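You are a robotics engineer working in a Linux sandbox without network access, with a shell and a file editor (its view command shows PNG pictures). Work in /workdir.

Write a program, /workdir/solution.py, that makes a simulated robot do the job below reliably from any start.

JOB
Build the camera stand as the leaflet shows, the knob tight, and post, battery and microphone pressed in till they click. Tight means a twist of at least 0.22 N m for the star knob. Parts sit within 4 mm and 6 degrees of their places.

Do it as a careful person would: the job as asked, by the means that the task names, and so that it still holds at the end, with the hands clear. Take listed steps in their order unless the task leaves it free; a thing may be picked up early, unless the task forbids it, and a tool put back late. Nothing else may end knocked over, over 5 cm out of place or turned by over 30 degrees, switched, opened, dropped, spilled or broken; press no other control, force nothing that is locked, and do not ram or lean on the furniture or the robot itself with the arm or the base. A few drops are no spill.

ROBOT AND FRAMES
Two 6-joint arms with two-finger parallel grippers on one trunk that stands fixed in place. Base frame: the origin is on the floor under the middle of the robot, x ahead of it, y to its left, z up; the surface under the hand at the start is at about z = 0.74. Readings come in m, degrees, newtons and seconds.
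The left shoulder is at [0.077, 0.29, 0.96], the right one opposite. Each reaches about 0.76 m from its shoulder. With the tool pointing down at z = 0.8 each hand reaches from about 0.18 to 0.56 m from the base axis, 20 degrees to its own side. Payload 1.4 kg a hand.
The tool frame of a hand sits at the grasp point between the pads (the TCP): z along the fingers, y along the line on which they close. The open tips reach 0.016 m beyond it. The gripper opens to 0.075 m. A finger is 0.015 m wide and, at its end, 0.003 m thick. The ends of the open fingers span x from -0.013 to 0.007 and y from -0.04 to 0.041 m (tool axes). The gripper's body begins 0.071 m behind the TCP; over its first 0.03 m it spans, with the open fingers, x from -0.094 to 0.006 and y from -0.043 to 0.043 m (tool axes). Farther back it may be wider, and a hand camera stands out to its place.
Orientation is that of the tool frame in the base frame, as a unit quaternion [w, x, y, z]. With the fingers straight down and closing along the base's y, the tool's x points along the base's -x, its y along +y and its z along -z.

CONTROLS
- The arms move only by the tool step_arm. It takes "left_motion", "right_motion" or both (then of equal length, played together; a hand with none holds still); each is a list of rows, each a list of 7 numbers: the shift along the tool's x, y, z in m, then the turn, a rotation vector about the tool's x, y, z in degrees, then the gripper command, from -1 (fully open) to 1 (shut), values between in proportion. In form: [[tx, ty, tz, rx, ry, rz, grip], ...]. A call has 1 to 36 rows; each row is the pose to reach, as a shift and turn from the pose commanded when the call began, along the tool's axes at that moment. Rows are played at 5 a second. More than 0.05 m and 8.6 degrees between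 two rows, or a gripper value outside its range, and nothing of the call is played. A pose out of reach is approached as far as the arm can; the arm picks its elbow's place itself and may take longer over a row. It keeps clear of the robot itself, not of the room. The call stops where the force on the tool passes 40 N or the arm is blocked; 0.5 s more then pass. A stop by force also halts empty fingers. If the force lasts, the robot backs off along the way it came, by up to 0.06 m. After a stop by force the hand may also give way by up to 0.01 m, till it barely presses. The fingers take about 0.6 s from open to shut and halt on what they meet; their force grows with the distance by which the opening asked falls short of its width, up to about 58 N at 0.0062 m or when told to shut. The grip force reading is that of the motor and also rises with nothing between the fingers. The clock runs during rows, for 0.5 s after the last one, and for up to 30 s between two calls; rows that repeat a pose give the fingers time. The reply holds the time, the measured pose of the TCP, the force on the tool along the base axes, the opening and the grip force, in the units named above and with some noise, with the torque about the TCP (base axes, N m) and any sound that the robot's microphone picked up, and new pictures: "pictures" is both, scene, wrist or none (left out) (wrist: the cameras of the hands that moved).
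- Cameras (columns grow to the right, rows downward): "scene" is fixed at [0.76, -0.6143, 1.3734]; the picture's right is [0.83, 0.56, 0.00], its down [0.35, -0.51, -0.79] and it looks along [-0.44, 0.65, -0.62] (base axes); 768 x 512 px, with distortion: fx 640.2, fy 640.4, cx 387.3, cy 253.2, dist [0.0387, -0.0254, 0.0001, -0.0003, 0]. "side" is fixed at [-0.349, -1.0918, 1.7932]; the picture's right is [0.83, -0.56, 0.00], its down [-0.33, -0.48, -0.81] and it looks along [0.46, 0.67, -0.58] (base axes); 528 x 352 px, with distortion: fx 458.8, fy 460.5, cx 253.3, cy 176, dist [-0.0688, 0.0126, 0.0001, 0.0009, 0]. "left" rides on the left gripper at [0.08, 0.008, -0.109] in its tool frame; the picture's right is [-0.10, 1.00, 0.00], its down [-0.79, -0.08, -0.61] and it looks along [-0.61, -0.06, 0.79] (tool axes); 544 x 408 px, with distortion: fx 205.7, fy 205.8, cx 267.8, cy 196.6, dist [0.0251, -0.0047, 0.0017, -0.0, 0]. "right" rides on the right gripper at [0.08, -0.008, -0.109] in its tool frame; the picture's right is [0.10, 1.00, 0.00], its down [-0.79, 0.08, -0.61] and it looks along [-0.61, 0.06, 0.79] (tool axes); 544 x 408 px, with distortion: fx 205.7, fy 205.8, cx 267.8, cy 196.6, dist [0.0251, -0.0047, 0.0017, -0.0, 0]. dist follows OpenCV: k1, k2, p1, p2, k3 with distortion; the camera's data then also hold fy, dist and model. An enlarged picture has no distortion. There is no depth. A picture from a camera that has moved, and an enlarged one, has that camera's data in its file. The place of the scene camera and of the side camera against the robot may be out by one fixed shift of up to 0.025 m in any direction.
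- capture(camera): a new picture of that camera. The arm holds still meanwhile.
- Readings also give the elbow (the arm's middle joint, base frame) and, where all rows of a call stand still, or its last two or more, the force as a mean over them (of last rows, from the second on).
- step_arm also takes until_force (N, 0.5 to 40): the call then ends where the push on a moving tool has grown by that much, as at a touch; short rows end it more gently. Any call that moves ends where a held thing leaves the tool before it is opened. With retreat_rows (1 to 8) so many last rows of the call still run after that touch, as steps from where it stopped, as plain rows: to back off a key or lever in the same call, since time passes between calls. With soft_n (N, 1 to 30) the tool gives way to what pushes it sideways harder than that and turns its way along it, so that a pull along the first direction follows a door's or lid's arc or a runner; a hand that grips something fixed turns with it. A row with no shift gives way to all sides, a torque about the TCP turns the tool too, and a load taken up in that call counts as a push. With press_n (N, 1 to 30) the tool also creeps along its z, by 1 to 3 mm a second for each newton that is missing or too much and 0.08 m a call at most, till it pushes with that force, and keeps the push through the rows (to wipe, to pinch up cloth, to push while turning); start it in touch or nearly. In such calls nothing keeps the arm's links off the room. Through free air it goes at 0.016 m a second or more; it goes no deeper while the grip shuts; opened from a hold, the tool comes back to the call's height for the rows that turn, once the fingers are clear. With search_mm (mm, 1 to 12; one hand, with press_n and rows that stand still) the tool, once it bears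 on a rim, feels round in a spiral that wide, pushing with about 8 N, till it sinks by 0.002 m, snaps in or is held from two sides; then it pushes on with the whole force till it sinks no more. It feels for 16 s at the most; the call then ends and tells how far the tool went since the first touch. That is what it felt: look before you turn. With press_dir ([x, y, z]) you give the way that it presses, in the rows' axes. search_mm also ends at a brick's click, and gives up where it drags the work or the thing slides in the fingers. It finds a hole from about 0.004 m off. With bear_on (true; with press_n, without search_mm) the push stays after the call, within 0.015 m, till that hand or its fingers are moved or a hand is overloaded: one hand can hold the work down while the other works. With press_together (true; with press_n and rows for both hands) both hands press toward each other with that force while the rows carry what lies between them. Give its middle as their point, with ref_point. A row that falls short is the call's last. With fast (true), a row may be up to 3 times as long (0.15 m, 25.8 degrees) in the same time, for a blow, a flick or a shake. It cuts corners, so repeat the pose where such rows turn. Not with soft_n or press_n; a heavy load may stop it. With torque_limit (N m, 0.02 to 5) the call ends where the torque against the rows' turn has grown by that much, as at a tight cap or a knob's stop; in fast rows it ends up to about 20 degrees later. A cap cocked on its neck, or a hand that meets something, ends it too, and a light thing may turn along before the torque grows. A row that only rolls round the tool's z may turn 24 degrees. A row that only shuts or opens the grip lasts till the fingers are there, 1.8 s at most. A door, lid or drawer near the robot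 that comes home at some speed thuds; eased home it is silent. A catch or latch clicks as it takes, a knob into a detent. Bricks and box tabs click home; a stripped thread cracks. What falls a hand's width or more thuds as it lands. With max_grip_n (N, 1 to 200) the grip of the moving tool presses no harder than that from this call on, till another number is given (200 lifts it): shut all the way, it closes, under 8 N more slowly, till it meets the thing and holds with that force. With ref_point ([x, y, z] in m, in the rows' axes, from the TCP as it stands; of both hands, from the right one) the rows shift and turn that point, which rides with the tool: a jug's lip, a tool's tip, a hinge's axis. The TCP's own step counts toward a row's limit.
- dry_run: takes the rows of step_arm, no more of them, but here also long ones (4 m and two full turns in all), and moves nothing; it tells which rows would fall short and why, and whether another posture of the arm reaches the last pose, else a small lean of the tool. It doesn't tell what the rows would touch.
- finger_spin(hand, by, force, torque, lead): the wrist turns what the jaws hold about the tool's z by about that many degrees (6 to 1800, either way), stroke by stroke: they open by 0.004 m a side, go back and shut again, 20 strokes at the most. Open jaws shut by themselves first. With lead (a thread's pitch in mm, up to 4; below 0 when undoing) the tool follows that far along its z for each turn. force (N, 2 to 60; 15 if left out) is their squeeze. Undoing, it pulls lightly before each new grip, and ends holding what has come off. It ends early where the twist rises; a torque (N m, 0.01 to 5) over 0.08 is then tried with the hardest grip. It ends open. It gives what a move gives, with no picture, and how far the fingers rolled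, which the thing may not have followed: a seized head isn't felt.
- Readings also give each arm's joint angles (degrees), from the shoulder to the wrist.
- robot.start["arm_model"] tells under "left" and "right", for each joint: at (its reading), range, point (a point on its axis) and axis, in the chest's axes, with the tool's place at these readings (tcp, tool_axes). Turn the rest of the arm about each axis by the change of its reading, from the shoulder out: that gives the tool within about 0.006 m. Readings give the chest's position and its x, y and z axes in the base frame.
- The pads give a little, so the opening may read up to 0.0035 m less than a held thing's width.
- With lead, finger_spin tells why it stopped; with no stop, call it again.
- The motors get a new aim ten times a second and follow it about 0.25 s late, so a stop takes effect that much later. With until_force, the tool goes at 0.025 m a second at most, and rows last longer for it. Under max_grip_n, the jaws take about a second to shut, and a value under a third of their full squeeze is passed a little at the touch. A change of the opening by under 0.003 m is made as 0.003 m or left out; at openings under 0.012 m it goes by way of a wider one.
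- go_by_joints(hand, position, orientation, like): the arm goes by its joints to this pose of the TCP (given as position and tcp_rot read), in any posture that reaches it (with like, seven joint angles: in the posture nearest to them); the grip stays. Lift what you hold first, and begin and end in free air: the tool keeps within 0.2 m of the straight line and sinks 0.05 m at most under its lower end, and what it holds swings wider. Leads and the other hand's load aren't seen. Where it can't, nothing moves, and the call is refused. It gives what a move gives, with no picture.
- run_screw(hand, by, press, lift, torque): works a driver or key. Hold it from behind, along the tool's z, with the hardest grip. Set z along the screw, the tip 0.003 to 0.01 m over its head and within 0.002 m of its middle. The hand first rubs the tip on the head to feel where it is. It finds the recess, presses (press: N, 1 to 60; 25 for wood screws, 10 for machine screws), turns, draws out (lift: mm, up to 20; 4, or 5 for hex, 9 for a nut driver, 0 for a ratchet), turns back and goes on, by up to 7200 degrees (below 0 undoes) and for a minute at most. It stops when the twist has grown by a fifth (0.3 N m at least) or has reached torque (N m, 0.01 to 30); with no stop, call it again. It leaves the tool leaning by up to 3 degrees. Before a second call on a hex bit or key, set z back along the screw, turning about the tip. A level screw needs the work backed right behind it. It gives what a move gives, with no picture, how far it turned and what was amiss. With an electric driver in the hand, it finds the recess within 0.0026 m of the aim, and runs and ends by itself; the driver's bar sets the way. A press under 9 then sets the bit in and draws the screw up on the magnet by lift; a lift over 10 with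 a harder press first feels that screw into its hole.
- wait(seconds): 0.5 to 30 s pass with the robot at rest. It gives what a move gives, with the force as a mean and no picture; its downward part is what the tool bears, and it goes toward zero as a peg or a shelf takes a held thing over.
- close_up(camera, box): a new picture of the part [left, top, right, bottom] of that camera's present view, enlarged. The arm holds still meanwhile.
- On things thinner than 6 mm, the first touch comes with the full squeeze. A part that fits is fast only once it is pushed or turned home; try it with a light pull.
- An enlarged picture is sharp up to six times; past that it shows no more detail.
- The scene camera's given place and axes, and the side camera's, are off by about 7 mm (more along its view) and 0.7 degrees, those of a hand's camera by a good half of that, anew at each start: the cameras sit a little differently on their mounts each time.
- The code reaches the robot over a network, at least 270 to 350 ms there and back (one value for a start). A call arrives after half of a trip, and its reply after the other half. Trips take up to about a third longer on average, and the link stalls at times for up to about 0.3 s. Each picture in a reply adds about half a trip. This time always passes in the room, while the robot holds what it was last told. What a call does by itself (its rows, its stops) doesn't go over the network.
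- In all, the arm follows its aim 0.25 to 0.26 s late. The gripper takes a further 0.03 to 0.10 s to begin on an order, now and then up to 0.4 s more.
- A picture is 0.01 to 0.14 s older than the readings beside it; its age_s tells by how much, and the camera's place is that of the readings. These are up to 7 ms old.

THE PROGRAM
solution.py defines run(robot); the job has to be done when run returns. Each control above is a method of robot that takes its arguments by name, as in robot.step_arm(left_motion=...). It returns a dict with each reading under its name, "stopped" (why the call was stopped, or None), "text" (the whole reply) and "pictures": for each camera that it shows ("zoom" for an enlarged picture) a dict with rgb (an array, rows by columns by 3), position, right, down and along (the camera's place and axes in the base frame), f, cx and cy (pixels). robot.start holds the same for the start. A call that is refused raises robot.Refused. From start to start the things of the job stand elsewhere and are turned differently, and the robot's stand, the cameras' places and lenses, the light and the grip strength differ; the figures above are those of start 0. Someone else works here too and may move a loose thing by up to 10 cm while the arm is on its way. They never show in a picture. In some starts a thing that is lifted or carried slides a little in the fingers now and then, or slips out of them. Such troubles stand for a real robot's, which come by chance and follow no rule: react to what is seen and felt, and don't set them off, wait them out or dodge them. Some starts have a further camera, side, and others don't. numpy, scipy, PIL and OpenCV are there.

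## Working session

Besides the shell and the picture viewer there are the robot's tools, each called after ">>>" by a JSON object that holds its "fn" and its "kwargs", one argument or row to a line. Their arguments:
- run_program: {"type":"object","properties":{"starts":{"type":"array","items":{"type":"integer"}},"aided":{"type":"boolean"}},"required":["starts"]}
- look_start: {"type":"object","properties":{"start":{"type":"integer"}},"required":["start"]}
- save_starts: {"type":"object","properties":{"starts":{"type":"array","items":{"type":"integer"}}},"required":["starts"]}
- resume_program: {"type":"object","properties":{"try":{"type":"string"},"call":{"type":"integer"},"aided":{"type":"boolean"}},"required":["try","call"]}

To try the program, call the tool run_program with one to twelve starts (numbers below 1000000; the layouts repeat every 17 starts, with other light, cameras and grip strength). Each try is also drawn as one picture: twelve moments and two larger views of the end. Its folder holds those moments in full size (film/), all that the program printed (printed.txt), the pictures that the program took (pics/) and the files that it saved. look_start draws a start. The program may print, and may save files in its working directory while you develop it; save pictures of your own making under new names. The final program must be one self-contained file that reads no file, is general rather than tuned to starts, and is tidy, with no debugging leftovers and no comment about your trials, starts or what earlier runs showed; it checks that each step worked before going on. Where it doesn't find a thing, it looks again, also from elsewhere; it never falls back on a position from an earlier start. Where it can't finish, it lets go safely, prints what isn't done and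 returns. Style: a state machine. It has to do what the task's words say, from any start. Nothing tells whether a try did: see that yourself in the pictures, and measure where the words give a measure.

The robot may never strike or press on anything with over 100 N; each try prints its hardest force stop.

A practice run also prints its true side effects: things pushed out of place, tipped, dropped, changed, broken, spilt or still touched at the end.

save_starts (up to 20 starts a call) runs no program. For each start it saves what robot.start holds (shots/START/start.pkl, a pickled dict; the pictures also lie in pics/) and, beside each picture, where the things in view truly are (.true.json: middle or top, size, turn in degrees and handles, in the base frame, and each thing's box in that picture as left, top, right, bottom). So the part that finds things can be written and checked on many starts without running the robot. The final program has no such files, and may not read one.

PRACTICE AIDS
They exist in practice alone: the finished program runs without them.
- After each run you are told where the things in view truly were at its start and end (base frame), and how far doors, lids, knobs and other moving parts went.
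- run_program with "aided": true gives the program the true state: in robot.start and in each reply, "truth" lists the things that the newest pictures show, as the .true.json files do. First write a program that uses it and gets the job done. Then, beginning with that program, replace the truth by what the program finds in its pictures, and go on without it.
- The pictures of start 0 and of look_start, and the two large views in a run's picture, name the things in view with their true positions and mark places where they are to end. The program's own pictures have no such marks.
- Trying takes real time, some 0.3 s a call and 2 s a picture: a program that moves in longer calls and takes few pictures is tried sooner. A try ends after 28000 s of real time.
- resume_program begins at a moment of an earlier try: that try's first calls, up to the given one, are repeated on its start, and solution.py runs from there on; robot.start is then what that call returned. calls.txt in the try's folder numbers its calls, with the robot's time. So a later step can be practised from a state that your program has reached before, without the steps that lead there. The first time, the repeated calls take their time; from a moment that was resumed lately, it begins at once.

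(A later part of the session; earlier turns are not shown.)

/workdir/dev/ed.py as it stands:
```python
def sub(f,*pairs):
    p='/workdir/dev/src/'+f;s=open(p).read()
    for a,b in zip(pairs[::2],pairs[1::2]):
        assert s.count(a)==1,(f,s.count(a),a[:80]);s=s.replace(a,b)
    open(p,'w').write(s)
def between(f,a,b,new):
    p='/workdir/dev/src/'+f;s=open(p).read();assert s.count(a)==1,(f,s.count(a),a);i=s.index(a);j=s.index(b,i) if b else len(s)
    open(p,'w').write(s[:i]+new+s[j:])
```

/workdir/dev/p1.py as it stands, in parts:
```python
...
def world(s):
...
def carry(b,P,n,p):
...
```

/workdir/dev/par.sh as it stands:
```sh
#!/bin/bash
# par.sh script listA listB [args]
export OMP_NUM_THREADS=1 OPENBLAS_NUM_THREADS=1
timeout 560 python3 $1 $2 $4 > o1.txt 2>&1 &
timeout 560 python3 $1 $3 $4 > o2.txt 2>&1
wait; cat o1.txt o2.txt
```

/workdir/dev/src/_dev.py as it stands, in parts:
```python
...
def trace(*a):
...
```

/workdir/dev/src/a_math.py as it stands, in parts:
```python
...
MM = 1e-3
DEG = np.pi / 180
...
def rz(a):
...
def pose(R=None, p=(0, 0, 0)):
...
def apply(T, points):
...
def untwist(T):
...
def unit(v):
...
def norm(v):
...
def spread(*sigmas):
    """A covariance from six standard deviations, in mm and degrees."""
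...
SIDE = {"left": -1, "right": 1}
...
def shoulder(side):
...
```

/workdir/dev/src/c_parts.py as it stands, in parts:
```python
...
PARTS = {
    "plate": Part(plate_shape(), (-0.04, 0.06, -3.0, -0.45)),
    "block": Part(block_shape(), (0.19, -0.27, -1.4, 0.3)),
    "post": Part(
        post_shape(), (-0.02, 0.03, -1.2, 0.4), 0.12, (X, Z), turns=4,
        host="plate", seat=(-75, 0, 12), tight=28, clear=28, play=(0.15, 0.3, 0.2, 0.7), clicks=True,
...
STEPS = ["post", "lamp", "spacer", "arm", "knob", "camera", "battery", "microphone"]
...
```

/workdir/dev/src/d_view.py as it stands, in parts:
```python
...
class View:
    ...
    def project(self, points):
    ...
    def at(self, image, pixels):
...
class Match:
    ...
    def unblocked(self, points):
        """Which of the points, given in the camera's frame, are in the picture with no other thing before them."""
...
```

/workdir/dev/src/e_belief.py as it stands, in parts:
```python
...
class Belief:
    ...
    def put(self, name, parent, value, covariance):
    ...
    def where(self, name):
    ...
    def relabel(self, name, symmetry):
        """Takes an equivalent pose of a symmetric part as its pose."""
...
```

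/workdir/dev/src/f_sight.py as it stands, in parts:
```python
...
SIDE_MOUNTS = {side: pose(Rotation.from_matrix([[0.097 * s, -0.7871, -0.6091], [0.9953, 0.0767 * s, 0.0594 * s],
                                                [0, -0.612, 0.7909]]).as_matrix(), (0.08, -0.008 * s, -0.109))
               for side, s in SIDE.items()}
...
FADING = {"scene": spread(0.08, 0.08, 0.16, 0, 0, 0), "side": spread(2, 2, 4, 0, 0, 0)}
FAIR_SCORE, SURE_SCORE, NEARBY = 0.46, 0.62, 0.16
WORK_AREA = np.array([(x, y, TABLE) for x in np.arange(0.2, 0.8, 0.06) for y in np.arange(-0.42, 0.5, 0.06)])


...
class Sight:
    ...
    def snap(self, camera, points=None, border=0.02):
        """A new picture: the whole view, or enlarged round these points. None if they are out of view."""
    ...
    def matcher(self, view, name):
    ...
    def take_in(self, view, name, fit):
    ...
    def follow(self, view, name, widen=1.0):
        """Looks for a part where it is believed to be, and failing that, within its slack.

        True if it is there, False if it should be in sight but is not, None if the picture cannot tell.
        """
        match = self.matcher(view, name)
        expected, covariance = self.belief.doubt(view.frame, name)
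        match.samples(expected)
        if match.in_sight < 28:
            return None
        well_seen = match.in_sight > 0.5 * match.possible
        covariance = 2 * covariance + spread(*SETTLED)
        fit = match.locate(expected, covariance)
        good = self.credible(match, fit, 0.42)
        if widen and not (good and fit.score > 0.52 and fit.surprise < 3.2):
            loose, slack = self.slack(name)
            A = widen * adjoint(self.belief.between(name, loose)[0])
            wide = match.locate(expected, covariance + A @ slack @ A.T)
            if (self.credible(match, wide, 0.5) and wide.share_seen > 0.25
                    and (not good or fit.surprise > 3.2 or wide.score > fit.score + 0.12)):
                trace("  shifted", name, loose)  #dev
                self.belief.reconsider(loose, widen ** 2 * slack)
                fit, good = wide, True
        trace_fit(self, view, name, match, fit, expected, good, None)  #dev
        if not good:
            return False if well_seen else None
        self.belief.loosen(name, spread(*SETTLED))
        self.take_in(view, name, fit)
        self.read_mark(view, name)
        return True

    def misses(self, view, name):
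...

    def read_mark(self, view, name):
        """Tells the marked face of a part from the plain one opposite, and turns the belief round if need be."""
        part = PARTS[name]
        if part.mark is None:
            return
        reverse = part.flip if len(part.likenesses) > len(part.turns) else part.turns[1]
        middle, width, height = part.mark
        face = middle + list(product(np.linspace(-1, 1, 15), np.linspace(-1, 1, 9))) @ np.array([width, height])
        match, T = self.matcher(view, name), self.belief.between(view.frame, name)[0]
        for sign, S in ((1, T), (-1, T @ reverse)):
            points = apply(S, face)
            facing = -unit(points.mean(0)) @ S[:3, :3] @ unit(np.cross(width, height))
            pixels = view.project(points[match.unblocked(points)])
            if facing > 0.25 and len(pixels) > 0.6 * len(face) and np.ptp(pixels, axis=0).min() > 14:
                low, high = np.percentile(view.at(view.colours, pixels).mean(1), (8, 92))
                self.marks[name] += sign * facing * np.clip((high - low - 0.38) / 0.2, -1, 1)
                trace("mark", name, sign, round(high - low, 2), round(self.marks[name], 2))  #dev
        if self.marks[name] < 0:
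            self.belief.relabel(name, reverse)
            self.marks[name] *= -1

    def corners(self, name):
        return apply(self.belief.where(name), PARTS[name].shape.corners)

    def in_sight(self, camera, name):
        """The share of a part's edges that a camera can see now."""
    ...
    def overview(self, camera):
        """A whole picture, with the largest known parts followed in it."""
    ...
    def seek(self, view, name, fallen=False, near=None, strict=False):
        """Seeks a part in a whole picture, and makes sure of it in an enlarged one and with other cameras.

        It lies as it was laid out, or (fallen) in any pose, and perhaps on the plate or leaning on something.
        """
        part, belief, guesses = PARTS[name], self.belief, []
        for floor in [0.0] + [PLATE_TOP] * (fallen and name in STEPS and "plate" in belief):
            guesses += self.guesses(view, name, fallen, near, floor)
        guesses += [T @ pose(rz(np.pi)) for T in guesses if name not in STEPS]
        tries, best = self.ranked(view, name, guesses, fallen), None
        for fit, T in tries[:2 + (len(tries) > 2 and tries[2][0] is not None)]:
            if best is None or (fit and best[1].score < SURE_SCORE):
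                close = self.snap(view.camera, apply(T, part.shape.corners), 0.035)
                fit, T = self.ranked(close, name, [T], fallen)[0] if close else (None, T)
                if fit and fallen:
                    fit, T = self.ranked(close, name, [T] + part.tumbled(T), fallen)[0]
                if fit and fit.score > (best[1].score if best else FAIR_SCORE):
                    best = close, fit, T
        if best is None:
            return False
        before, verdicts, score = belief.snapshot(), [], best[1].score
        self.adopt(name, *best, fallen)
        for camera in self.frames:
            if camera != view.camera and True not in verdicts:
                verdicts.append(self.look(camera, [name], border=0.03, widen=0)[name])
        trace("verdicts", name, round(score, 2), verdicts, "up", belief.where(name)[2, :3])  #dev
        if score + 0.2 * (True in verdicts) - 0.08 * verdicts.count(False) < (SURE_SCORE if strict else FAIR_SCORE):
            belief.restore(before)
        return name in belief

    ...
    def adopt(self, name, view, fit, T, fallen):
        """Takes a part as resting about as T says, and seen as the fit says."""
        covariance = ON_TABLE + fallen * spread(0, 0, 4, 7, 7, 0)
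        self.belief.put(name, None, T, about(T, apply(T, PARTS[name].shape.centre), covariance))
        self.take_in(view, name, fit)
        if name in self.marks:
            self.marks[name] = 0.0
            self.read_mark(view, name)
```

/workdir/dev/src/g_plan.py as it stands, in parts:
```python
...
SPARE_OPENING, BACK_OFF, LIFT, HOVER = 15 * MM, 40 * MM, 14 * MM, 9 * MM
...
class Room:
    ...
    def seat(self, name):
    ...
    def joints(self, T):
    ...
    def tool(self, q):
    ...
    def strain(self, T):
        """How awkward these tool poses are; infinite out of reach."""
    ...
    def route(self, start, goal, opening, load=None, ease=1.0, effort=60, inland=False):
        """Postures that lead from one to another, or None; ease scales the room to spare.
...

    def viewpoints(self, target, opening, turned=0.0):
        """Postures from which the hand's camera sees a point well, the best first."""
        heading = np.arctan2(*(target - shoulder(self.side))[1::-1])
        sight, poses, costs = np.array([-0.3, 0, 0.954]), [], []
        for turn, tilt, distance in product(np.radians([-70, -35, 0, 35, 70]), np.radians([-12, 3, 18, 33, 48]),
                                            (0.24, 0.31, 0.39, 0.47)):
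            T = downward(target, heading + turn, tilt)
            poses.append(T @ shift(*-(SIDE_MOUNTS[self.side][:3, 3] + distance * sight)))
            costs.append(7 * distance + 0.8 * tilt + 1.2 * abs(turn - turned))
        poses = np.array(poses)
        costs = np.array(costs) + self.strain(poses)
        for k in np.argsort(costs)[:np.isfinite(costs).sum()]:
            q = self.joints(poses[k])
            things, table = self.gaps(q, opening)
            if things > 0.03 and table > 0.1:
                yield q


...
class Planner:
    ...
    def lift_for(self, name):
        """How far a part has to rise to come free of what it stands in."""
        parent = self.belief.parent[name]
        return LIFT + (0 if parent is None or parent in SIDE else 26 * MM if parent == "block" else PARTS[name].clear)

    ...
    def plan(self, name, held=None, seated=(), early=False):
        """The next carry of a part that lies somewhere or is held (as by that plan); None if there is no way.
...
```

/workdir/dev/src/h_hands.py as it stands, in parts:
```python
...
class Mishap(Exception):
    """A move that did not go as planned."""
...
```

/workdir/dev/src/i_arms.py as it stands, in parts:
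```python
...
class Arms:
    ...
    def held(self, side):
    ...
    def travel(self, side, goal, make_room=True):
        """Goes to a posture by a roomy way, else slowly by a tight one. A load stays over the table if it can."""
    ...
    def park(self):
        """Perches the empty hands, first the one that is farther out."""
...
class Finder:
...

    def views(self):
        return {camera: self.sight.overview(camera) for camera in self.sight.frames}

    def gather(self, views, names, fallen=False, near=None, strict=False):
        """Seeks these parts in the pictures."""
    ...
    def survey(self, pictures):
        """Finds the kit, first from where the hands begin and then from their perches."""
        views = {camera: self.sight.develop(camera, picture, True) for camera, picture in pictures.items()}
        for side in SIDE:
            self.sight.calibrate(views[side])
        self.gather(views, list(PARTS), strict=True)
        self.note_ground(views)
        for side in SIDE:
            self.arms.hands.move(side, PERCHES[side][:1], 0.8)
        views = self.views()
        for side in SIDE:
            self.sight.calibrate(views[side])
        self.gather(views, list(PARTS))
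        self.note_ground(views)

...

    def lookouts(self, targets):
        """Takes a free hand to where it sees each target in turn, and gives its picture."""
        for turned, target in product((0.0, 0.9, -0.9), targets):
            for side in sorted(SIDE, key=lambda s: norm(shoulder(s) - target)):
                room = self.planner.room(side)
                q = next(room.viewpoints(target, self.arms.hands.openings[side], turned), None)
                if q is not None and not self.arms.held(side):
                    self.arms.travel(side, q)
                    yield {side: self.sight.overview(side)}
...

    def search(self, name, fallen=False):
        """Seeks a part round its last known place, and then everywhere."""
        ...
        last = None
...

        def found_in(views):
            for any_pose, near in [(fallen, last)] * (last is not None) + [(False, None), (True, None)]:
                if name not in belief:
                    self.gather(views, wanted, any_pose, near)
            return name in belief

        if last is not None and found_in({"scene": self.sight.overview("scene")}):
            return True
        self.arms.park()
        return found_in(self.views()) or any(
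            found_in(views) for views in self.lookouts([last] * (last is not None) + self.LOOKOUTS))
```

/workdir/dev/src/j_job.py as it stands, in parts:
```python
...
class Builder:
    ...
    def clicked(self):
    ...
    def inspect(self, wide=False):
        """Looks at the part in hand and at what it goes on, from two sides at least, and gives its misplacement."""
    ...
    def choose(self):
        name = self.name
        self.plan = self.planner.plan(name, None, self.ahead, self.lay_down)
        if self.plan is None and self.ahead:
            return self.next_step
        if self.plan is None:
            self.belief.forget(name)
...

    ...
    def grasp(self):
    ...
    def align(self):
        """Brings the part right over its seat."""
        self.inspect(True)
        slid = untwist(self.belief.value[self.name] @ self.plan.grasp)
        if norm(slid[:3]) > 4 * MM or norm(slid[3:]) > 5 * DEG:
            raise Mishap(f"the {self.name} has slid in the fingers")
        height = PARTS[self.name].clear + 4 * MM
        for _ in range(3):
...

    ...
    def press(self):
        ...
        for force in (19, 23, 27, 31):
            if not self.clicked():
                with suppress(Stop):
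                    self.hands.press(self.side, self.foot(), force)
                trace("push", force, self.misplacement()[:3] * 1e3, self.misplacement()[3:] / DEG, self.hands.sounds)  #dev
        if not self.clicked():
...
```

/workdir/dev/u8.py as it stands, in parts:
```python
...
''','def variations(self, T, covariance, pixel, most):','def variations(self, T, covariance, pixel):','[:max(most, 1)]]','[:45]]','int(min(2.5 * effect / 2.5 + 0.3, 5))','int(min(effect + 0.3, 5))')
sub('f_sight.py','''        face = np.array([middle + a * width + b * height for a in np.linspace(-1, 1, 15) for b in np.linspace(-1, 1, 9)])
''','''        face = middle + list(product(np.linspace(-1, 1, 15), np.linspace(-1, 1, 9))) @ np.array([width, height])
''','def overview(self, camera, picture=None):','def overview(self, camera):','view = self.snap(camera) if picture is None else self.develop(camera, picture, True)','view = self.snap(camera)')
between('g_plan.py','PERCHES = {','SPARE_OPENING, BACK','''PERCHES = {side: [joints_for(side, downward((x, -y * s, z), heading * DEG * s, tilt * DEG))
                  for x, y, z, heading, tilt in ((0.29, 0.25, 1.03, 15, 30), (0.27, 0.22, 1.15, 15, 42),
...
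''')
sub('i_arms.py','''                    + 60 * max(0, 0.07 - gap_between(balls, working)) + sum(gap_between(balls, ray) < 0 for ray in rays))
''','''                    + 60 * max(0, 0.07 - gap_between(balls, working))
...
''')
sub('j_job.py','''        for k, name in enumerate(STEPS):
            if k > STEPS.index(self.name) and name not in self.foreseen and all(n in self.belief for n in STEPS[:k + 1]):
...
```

```bash
cd /workdir/dev; cat > /tmp/e2.py <<'EOF'
from ed import sub, between
sub('f_sight.py',
'''FAIR_SCORE, SURE_SCORE, NEARBY = 0.46, 0.62, 0.16
''','''FAIR_SCORE, SURE_SCORE, NEARBY = 0.46, 0.62, 0.16
MARK_CONTRAST, SURE_MARK = 0.47, 1.0
''',
'''        well_seen = match.in_sight > 0.5 * match.possible
''','''        well_seen = match.in_sight > (0.25 if self.belief.parent[name] == view.camera else 0.5) * match.possible
''',
'''        self.take_in(view, name, fit)
        self.read_mark(view, name)
        return True
''','''        self.take_in(view, name, fit)
        return True
''',
'''            self.marks[name] = 0.0
            self.read_mark(view, name)
''','''            self.marks[name] = 0.0
''',
'''        if score + 0.2 * (True in verdicts) - 0.08 * verdicts.count(False) < (SURE_SCORE if strict else FAIR_SCORE):
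''','''        score += 0.2 - 0.08 * verdicts.count(False) if True in verdicts else -0.15 * verdicts.count(False)
        if score < (SURE_SCORE if strict else FAIR_SCORE):
''')
between('f_sight.py','    def read_mark(self','    def corners(self','''    def read_mark(self, camera, name):
        """Tells the marked face of a part from the plain one opposite, and turns the belief round if need be."""
        part = PARTS[name]
        view = self.in_sight(camera, name) > 0.3 and self.snap(camera, self.corners(name))
        if not (view and self.follow(view, name)):
            return
        reverse = part.flip if len(part.likenesses) > len(part.turns) else part.turns[1]
        middle, width, height = part.mark
        face = middle + list(product(np.linspace(-1, 1, 15), np.linspace(-1, 1, 9))) @ np.array([width, height])
        match, T = self.matcher(view, name), self.belief.between(view.frame, name)[0]
        for sign, S in ((1, T), (-1, T @ reverse)):
            points = apply(S, face)
            facing = -unit(points.mean(0)) @ S[:3, :3] @ unit(np.cross(width, height))
            pixels = view.project(points[match.unblocked(points)])
            if facing > 0.25 and len(pixels) > 0.6 * len(face) and np.ptp(pixels, axis=0).min() > 14:
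                low, high = np.percentile(view.at(view.colours, pixels).mean(1), (8, 92))
                self.marks[name] += sign * facing * np.clip((high - low - MARK_CONTRAST) / 0.25, -1, 1)
                trace("mark", name, sign, round(high - low, 2), round(self.marks[name], 2), camera, round(facing, 2))  #dev
        if self.marks[name] < 0:
            self.belief.relabel(name, reverse)
            self.marks[name] *= -1

''')
sub('g_plan.py',
'''26 * MM if parent == "block"''','''50 * MM if parent == "block"''',
'''        """How far a part has to rise to come free of what it stands in."""
''','''        """How far a part has to rise to come well free of what it stands in."""
''',
'''    def viewpoints(self, target, opening, turned=0.0):
        """Postures from which the hand's camera sees a point well, the best first."""
''','''    def viewpoints(self, target, opening, turned, normal):
        """Postures from which the hand's camera sees a point well, and a face with this normal; the best first."""
''',
'''        costs = np.array(costs) + self.strain(poses)
''','''        costs = np.where(poses[:, :3, :3] @ sight @ normal < -0.5, np.array(costs) + self.strain(poses), np.inf)
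''')
between('i_arms.py','    def lookouts(self','    def search(self','''    def lookouts(self, targets, normals=(Z,)):
        """Takes a free hand to where it sees each target in turn, from the side of each normal, and names the hand."""
        for turned, target, normal in product((0.0, 0.9, -0.9), targets, normals):
            for side in sorted(SIDE, key=lambda s: norm(shoulder(s) - target)):
                room = self.planner.room(side)
                q = next(room.viewpoints(target, self.arms.hands.openings[side], turned, normal), None)
                if q is not None and not self.arms.held(side):
                    self.arms.travel(side, q)
                    yield side
                    break

    def make_out(self, name):
        """Makes sure which way the marked face of a part looks: from where the cameras are, then from near by."""
        sight, T = self.sight, self.belief.where(name)
        normal = T[:3, :3] @ unit(np.cross(*PARTS[name].mark[1:]))
        cameras = (camera for group in (sight.frames, self.lookouts([sight.corners(name).mean(0)], (normal, -normal)))
                   for camera in group)
        while sight.marks[name] < SURE_MARK and (camera := next(cameras, None)):
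            sight.read_mark(camera, name)
        sight.marks[name] = SURE_MARK

''')
sub('i_arms.py',
'''        def found_in(views):
            for any_pose, near in [(fallen, last)] * (last is not None) + [(False, None), (True, None)]:
                if name not in belief:
                    self.gather(views, wanted, any_pose, near)
            return name in belief

        if last is not None and found_in({"scene": self.sight.overview("scene")}):
            return True
        self.arms.park()
        return found_in(self.views()) or any(
            found_in(views) for views in self.lookouts([last] * (last is not None) + self.LOOKOUTS))
''','''        def found_by(cameras, widely=True):
            views = self.views(cameras)
            for any_pose, near in [(fallen, last)] * (last is not None) + [(False, None), (True, None)] * widely:
                if name not in belief:
                    self.gather(views, wanted, any_pose, near)
            return name in belief

        if last is not None and found_by(["scene"], False):
            return True
        self.arms.park()
        return found_by(self.sight.frames) or any(
            found_by([side]) for side in self.lookouts([last] * (last is not None) + self.LOOKOUTS))
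''',
'''    def views(self):
        return {camera: self.sight.overview(camera) for camera in self.sight.frames}
''','''    def views(self, cameras):
        return {camera: self.sight.overview(camera) for camera in cameras}
''',
'''        views = self.views()
''','''        views = self.views(self.sight.frames)
''')
sub('j_job.py',
'''        name = self.name
        self.plan = self.planner.plan(name, None, self.ahead, self.lay_down)
''','''        name = self.name
        if name in self.sight.marks:
            self.finder.make_out(name)
        self.plan = self.planner.plan(name, None, self.ahead, self.lay_down)
''',
'''        self.inspect(True)
        slid = untwist(self.belief.value[self.name] @ self.plan.grasp)
        if norm(slid[:3]) > 4 * MM or norm(slid[3:]) > 5 * DEG:
            raise Mishap(f"the {self.name} has slid in the fingers")
''','''        miss = self.inspect(True)
        slid = untwist(self.belief.value[self.name] @ self.plan.grasp)
        if norm(slid[:3]) > 4 * MM or norm(slid[3:]) > 5 * DEG:
            raise Mishap(f"the {self.name} has slid in the fingers")
        if norm(miss[:2]) > 30 * MM or norm(miss[3:]) > 15 * DEG:
            raise Mishap(f"the {self.name} is not over its seat")
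''',
'''        if not self.clicked():
            raise Mishap(f"the {self.name} did not click")
''','''        if not self.clicked():
            self.lay_down = self.hitches >= 2
            raise Mishap(f"the {self.name} did not click")
''')
EOF
cp -r src src_bak7; PYTHONPATH=. python3 /tmp/e2.py; python3 lint.py; grep -n "viewpoints\|lookouts\|\.views(" src/*.py
```

```text
attrs never read set()
undefined set()
src/g_plan.py:266:    def viewpoints(self, target, opening, turned, normal):
src/i_arms.py:124:        views = self.views(self.sight.frames)
src/i_arms.py:140:    def lookouts(self, targets, normals=(Z,)):
src/i_arms.py:145:                q = next(room.viewpoints(target, self.arms.hands.openings[side], turned, normal), None)
src/i_arms.py:155:        cameras = (camera for group in (sight.frames, self.lookouts([sight.corners(name).mean(0)], (normal, -normal)))
src/i_arms.py:171:            views = self.views(cameras)
src/i_arms.py:181:            found_by([side]) for side in self.lookouts([last] * (last is not None) + self.LOOKOUTS))
```

```bash
cd /workdir/dev; cat > /tmp/e3.py <<'EOF'
from ed import sub
sub('g_plan.py',
'''            costs.append(7 * distance + 0.8 * tilt + 1.2 * abs(turn - turned))
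        poses = np.array(poses)
        costs = np.where(poses[:, :3, :3] @ sight @ normal < -0.5, np.array(costs) + self.strain(poses), np.inf)
''','''            facing = -normal @ T[:3, :3] @ sight
            costs.append(7 * distance - 2.5 * facing + 1.2 * abs(turn - turned) if facing > 0.4 else np.inf)
        poses = np.array(poses)
        costs = np.array(costs) + self.strain(poses)
''')
EOF
PYTHONPATH=. python3 /tmp/e3.py; cat > p3.py <<'EOF'
from p1 import *
G={}
for s in map(int,sys.argv[1].split(',')):
    b,P=world(s);P.grasps=G;line=f'{s} post'
    p=P.plan('post');line+=(' %s'%carry(b,P,'post',p)) if p else ' NONE'
    for n in STEPS[:5]: b.put(n,None,P.room('left').seat(n),spread(1,1,1,1,1,1))
    T0=b.where('camera');line+=f' cam {(T0[:2,3]*1e3).round()}'
    for yaw in range(0,180,30):
        T=pose(rz(yaw*DEG),T0[:3,3]);b.put('camera',None,T,spread(1,1,1,1,1,1));target=apply(T,PARTS['camera'].shape.corners).mean(0)
        normal=T[:3,:3]@unit(np.cross(*PARTS['camera'].mark[1:]));o=[]
        for turned,nn in product((0,.9,-.9),(normal,-normal)):
            for side in sorted(SIDE,key=lambda s:norm(shoulder(s)-target)):
                rm=P.room(side);q=next(rm.viewpoints(target,0.06,turned,nn),None)
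                if q is not None:
                    eye=(rm.tool(q)@SIDE_MOUNTS[side])[:3,3];o.append('%.1f'%(unit(eye-target)@nn)+('' if len(o) or rm.route(b.joints[side],q,0.06) else 'X'));break
        line+=' | '+' '.join(o)
    print(line,flush=True)
EOF
./par.sh p3.py 0,1,2,3,4,5,6,7,8 9,10,11,12,13,14,15,16
```

```text
0 post  L15>15 cam [ 366. -290.] | 0.5 0.4 0.6 0.4 0.5 0.5 | 0.7 0.7 0.7 | 0.7 0.7 0.8 | 0.8 0.6 0.6 | 0.7 0.8 0.7 | 0.5 0.4 0.5 0.7 0.5 0.4
1 post  L22>22 cam [ 587. -118.] | 0.6 0.5 0.6 0.5 0.6 0.5 | 0.6 0.6 0.6 | 0.5 0.5 0.7 | 0.7 0.5 0.7 | 0.8 0.7 0.8 | 0.6 0.8 0.6
2 post  L45>45 cam [ 456. -254.] | 0.5 0.4 0.8 0.4 0.5 0.4 | 0.6 0.8 0.6 0.8 0.6 0.8 | 0.6 0.6 0.9 | 0.8 0.6 0.8 | 0.4 0.7 0.4 0.8 0.4 0.7 | 0.8 0.5 0.8 0.7 0.8 0.5
3 post  L38>38 cam [ 430. -336.] | 0.5 0.5 0.5 0.5 0.5 0.6 | 0.4 0.4 0.7 | 0.7 0.7 0.8 | 0.8 0.7 0.6 | 0.6 0.8 0.6 | 0.4 0.7 0.4 0.7 0.4 0.7
4 post  L60>60 cam [ 561. -214.] | 0.5 0.7 0.8 0.7 0.5 0.7 | 0.6 0.5 0.6 0.5 0.6 0.8 | 0.6 0.6 0.6 | 0.6 0.5 0.5 | 0.5 0.7 0.5 | 0.7 0.7 0.7 0.7 0.7 0.7
5 post  L30>30 cam [ 558. -199.] | 0.6 0.5 0.8 0.5 0.6 0.5 | 0.6 0.6 0.6 0.6 0.6 0.6 | 0.6 0.6 0.8 | 0.8 0.5 0.7 | 0.7 0.7 0.5 | 0.5 0.7 0.5
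6 post  L15>15 cam [ 408. -192.] | 0.6 0.5 0.8 0.5 0.6 0.5 | 0.6 0.6 0.6 0.6 0.6 0.6 | 0.4 0.5 0.4 0.5 0.4 0.8 | 0.7 0.5 0.7 | 0.8 0.7 0.5 | 0.7 0.6 0.7 0.8 0.7 0.6
7 post  L30>30 cam [ 552. -285.] | 0.5 0.7 0.7 0.7 0.5 0.7 | 0.5 0.5 0.5 0.5 0.5 0.8 | 0.7 0.7 0.6 | 0.8 0.6 0.5 | 0.7 0.8 0.7 | 0.5 0.4 0.5 0.7 0.5 0.4
8 post  L38>38 cam [ 415. -328.] | 0.5 0.5 0.5 0.5 0.5 0.7 | 0.4 0.4 0.7 | 0.7 0.7 0.8 | 0.8 0.7 0.6 | 0.6 0.8 0.6 | 0.4 0.7 0.4 0.7 0.4 0.7
9 post  L30>30 cam [ 332. -135.] | 0.7 0.5 0.7 0.5 0.7 0.5 | 0.5 0.4 0.7 0.4 0.5 0.7 | 0.5 0.7 0.5 0.7 0.5 0.7 | 0.7 0.7 0.8 | 0.4 0.8 0.4 0.6 0.4 0.6 | 0.7 0.7 0.7 0.8 0.7 0.7
10 post  L8>8 cam [ 469. -307.] | 0.4 0.5 0.5 0.5 0.4 0.5 | 0.5 0.5 0.5 | 0.7 0.7 0.6 | 0.8 0.6 0.5 | 0.5 0.7 0.5 0.8 0.5 0.7 | 0.8 0.7 0.8 0.7 0.8 0.7
11 post  R38>38 cam [ 560. -309.] | 0.4 0.5 0.5 0.5 0.4 0.5 | 0.5 0.5 0.6 | 0.8 0.8 0.8 | 0.9 0.6 0.9 | 0.8 0.8 0.8 | 0.8 0.7 0.8 0.7 0.8 0.7
12 post  L30>30 cam [ 349. -293.] | 0.5 0.4 0.5 0.4 0.5 0.7 | 0.7 0.7 0.8 | 0.7 0.7 0.8 | 0.8 0.6 0.6 | 0.6 0.7 0.6 0.8 0.6 0.7 | 0.5 0.4 0.5 0.7 0.5 0.4
13 post  L30>30 cam [ 537. -192.] | 0.6 0.5 0.8 0.5 0.6 0.5 | 0.6 0.5 0.6 0.5 0.6 0.6 | 0.6 0.6 0.6 | 0.8 0.5 0.5 | 0.7 0.7 0.7 | 0.5 0.8 0.5
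14 post  L30>30 cam [ 419. -232.] | 0.6 0.6 0.8 0.6 0.6 0.8 | 0.6 0.6 0.6 0.6 0.6 0.6 | 0.6 0.6 0.8 | 0.8 0.5 0.8 | 0.5 0.7 0.5 0.7 0.5 0.7 | 0.7 0.5 0.7 0.7 0.7 0.5
15 post  L30>30 cam [ 525. -199.] | 0.6 0.5 0.8 0.5 0.6 0.5 | 0.6 0.5 0.6 0.5 0.6 0.6 | 0.6 0.6 0.6 | 0.8 0.5 0.5 | 0.7 0.7 0.7 | 0.5 0.8 0.5
16 post  L0>0 cam [ 356. -225.] | 0.6 0.6 0.8 0.6 0.6 0.6 | 0.6 0.6 0.6 0.6 0.6 0.8 | 0.6 0.6 0.8 | 0.7 0.5 0.7 | 0.4 0.7 0.4 0.7 0.4 0.5 | 0.7 0.5 0.7 0.8 0.7 0.5
```

```bash
cd /workdir/dev; cat > p4.py <<'EOF'
from p1 import *
G={}
for s in map(int,sys.argv[1].split(',')):
    line=f'{s}'
    for up in (26,50):
        b,P=world(s);P.grasps=G;P.lift_for=lambda n:LIFT+up*MM
        p=P.plan('post');line+=f' | {up}: '+(('%s z%.0f c%.1f'%(carry(b,P,'post',p),p.grasp[2,3]*1e3,p.cost)) if p else ' NONE')
    print(line,flush=True)
EOF
./par.sh p4.py 0,1,2,3,4,5,6,7,8 9,10,11,12,13,14,15,16; python3 build.py dev True False
```

```text
0 | 26:  L15>15 z127 c0.0 | 50:  L15>15 z127 c0.0
1 | 26:  L22>22 z127 c0.0 | 50:  L22>22 z127 c0.0
2 | 26:  L45>45 z125 c0.0 | 50:  L45>45 z125 c0.0
3 | 26:  L30>30 z126 c0.0 | 50:  L38>38 z126 c0.0
4 | 26:  L60>60 z124 c0.0 | 50:  L60>60 z124 c0.0
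5 | 26:  L22>22 z127 c0.0 | 50:  L30>30 z126 c0.0
6 | 26:  L8>8 z128 c0.0 | 50:  L15>15 z127 c0.0
7 | 26:  L30>30 z126 c0.0 | 50:  L30>30 z126 c0.0
8 | 26:  L30>30 z126 c0.0 | 50:  L38>38 z126 c0.0
9 | 26:  L30>30 z126 c0.0 | 50:  L30>30 z126 c0.0
10 | 26:  L8>8 z128 c0.0 | 50:  L8>8 z128 c0.0
11 | 26:  R38>38 z126 c0.0 | 50:  R38>38 z126 c0.0
12 | 26:  L30>30 z126 c0.0 | 50:  L30>30 z126 c0.0
13 | 26:  L30>30 z126 c0.0 | 50:  L30>30 z126 c0.0
14 | 26:  L30>30 z126 c0.0 | 50:  L30>30 z126 c0.0
15 | 26:  L30>30 z126 c0.0 | 50:  L30>30 z126 c0.0
16 | 26:  L0>0 z128 c0.0 | 50:  L0>0 z128 c0.0
3026 lines
```

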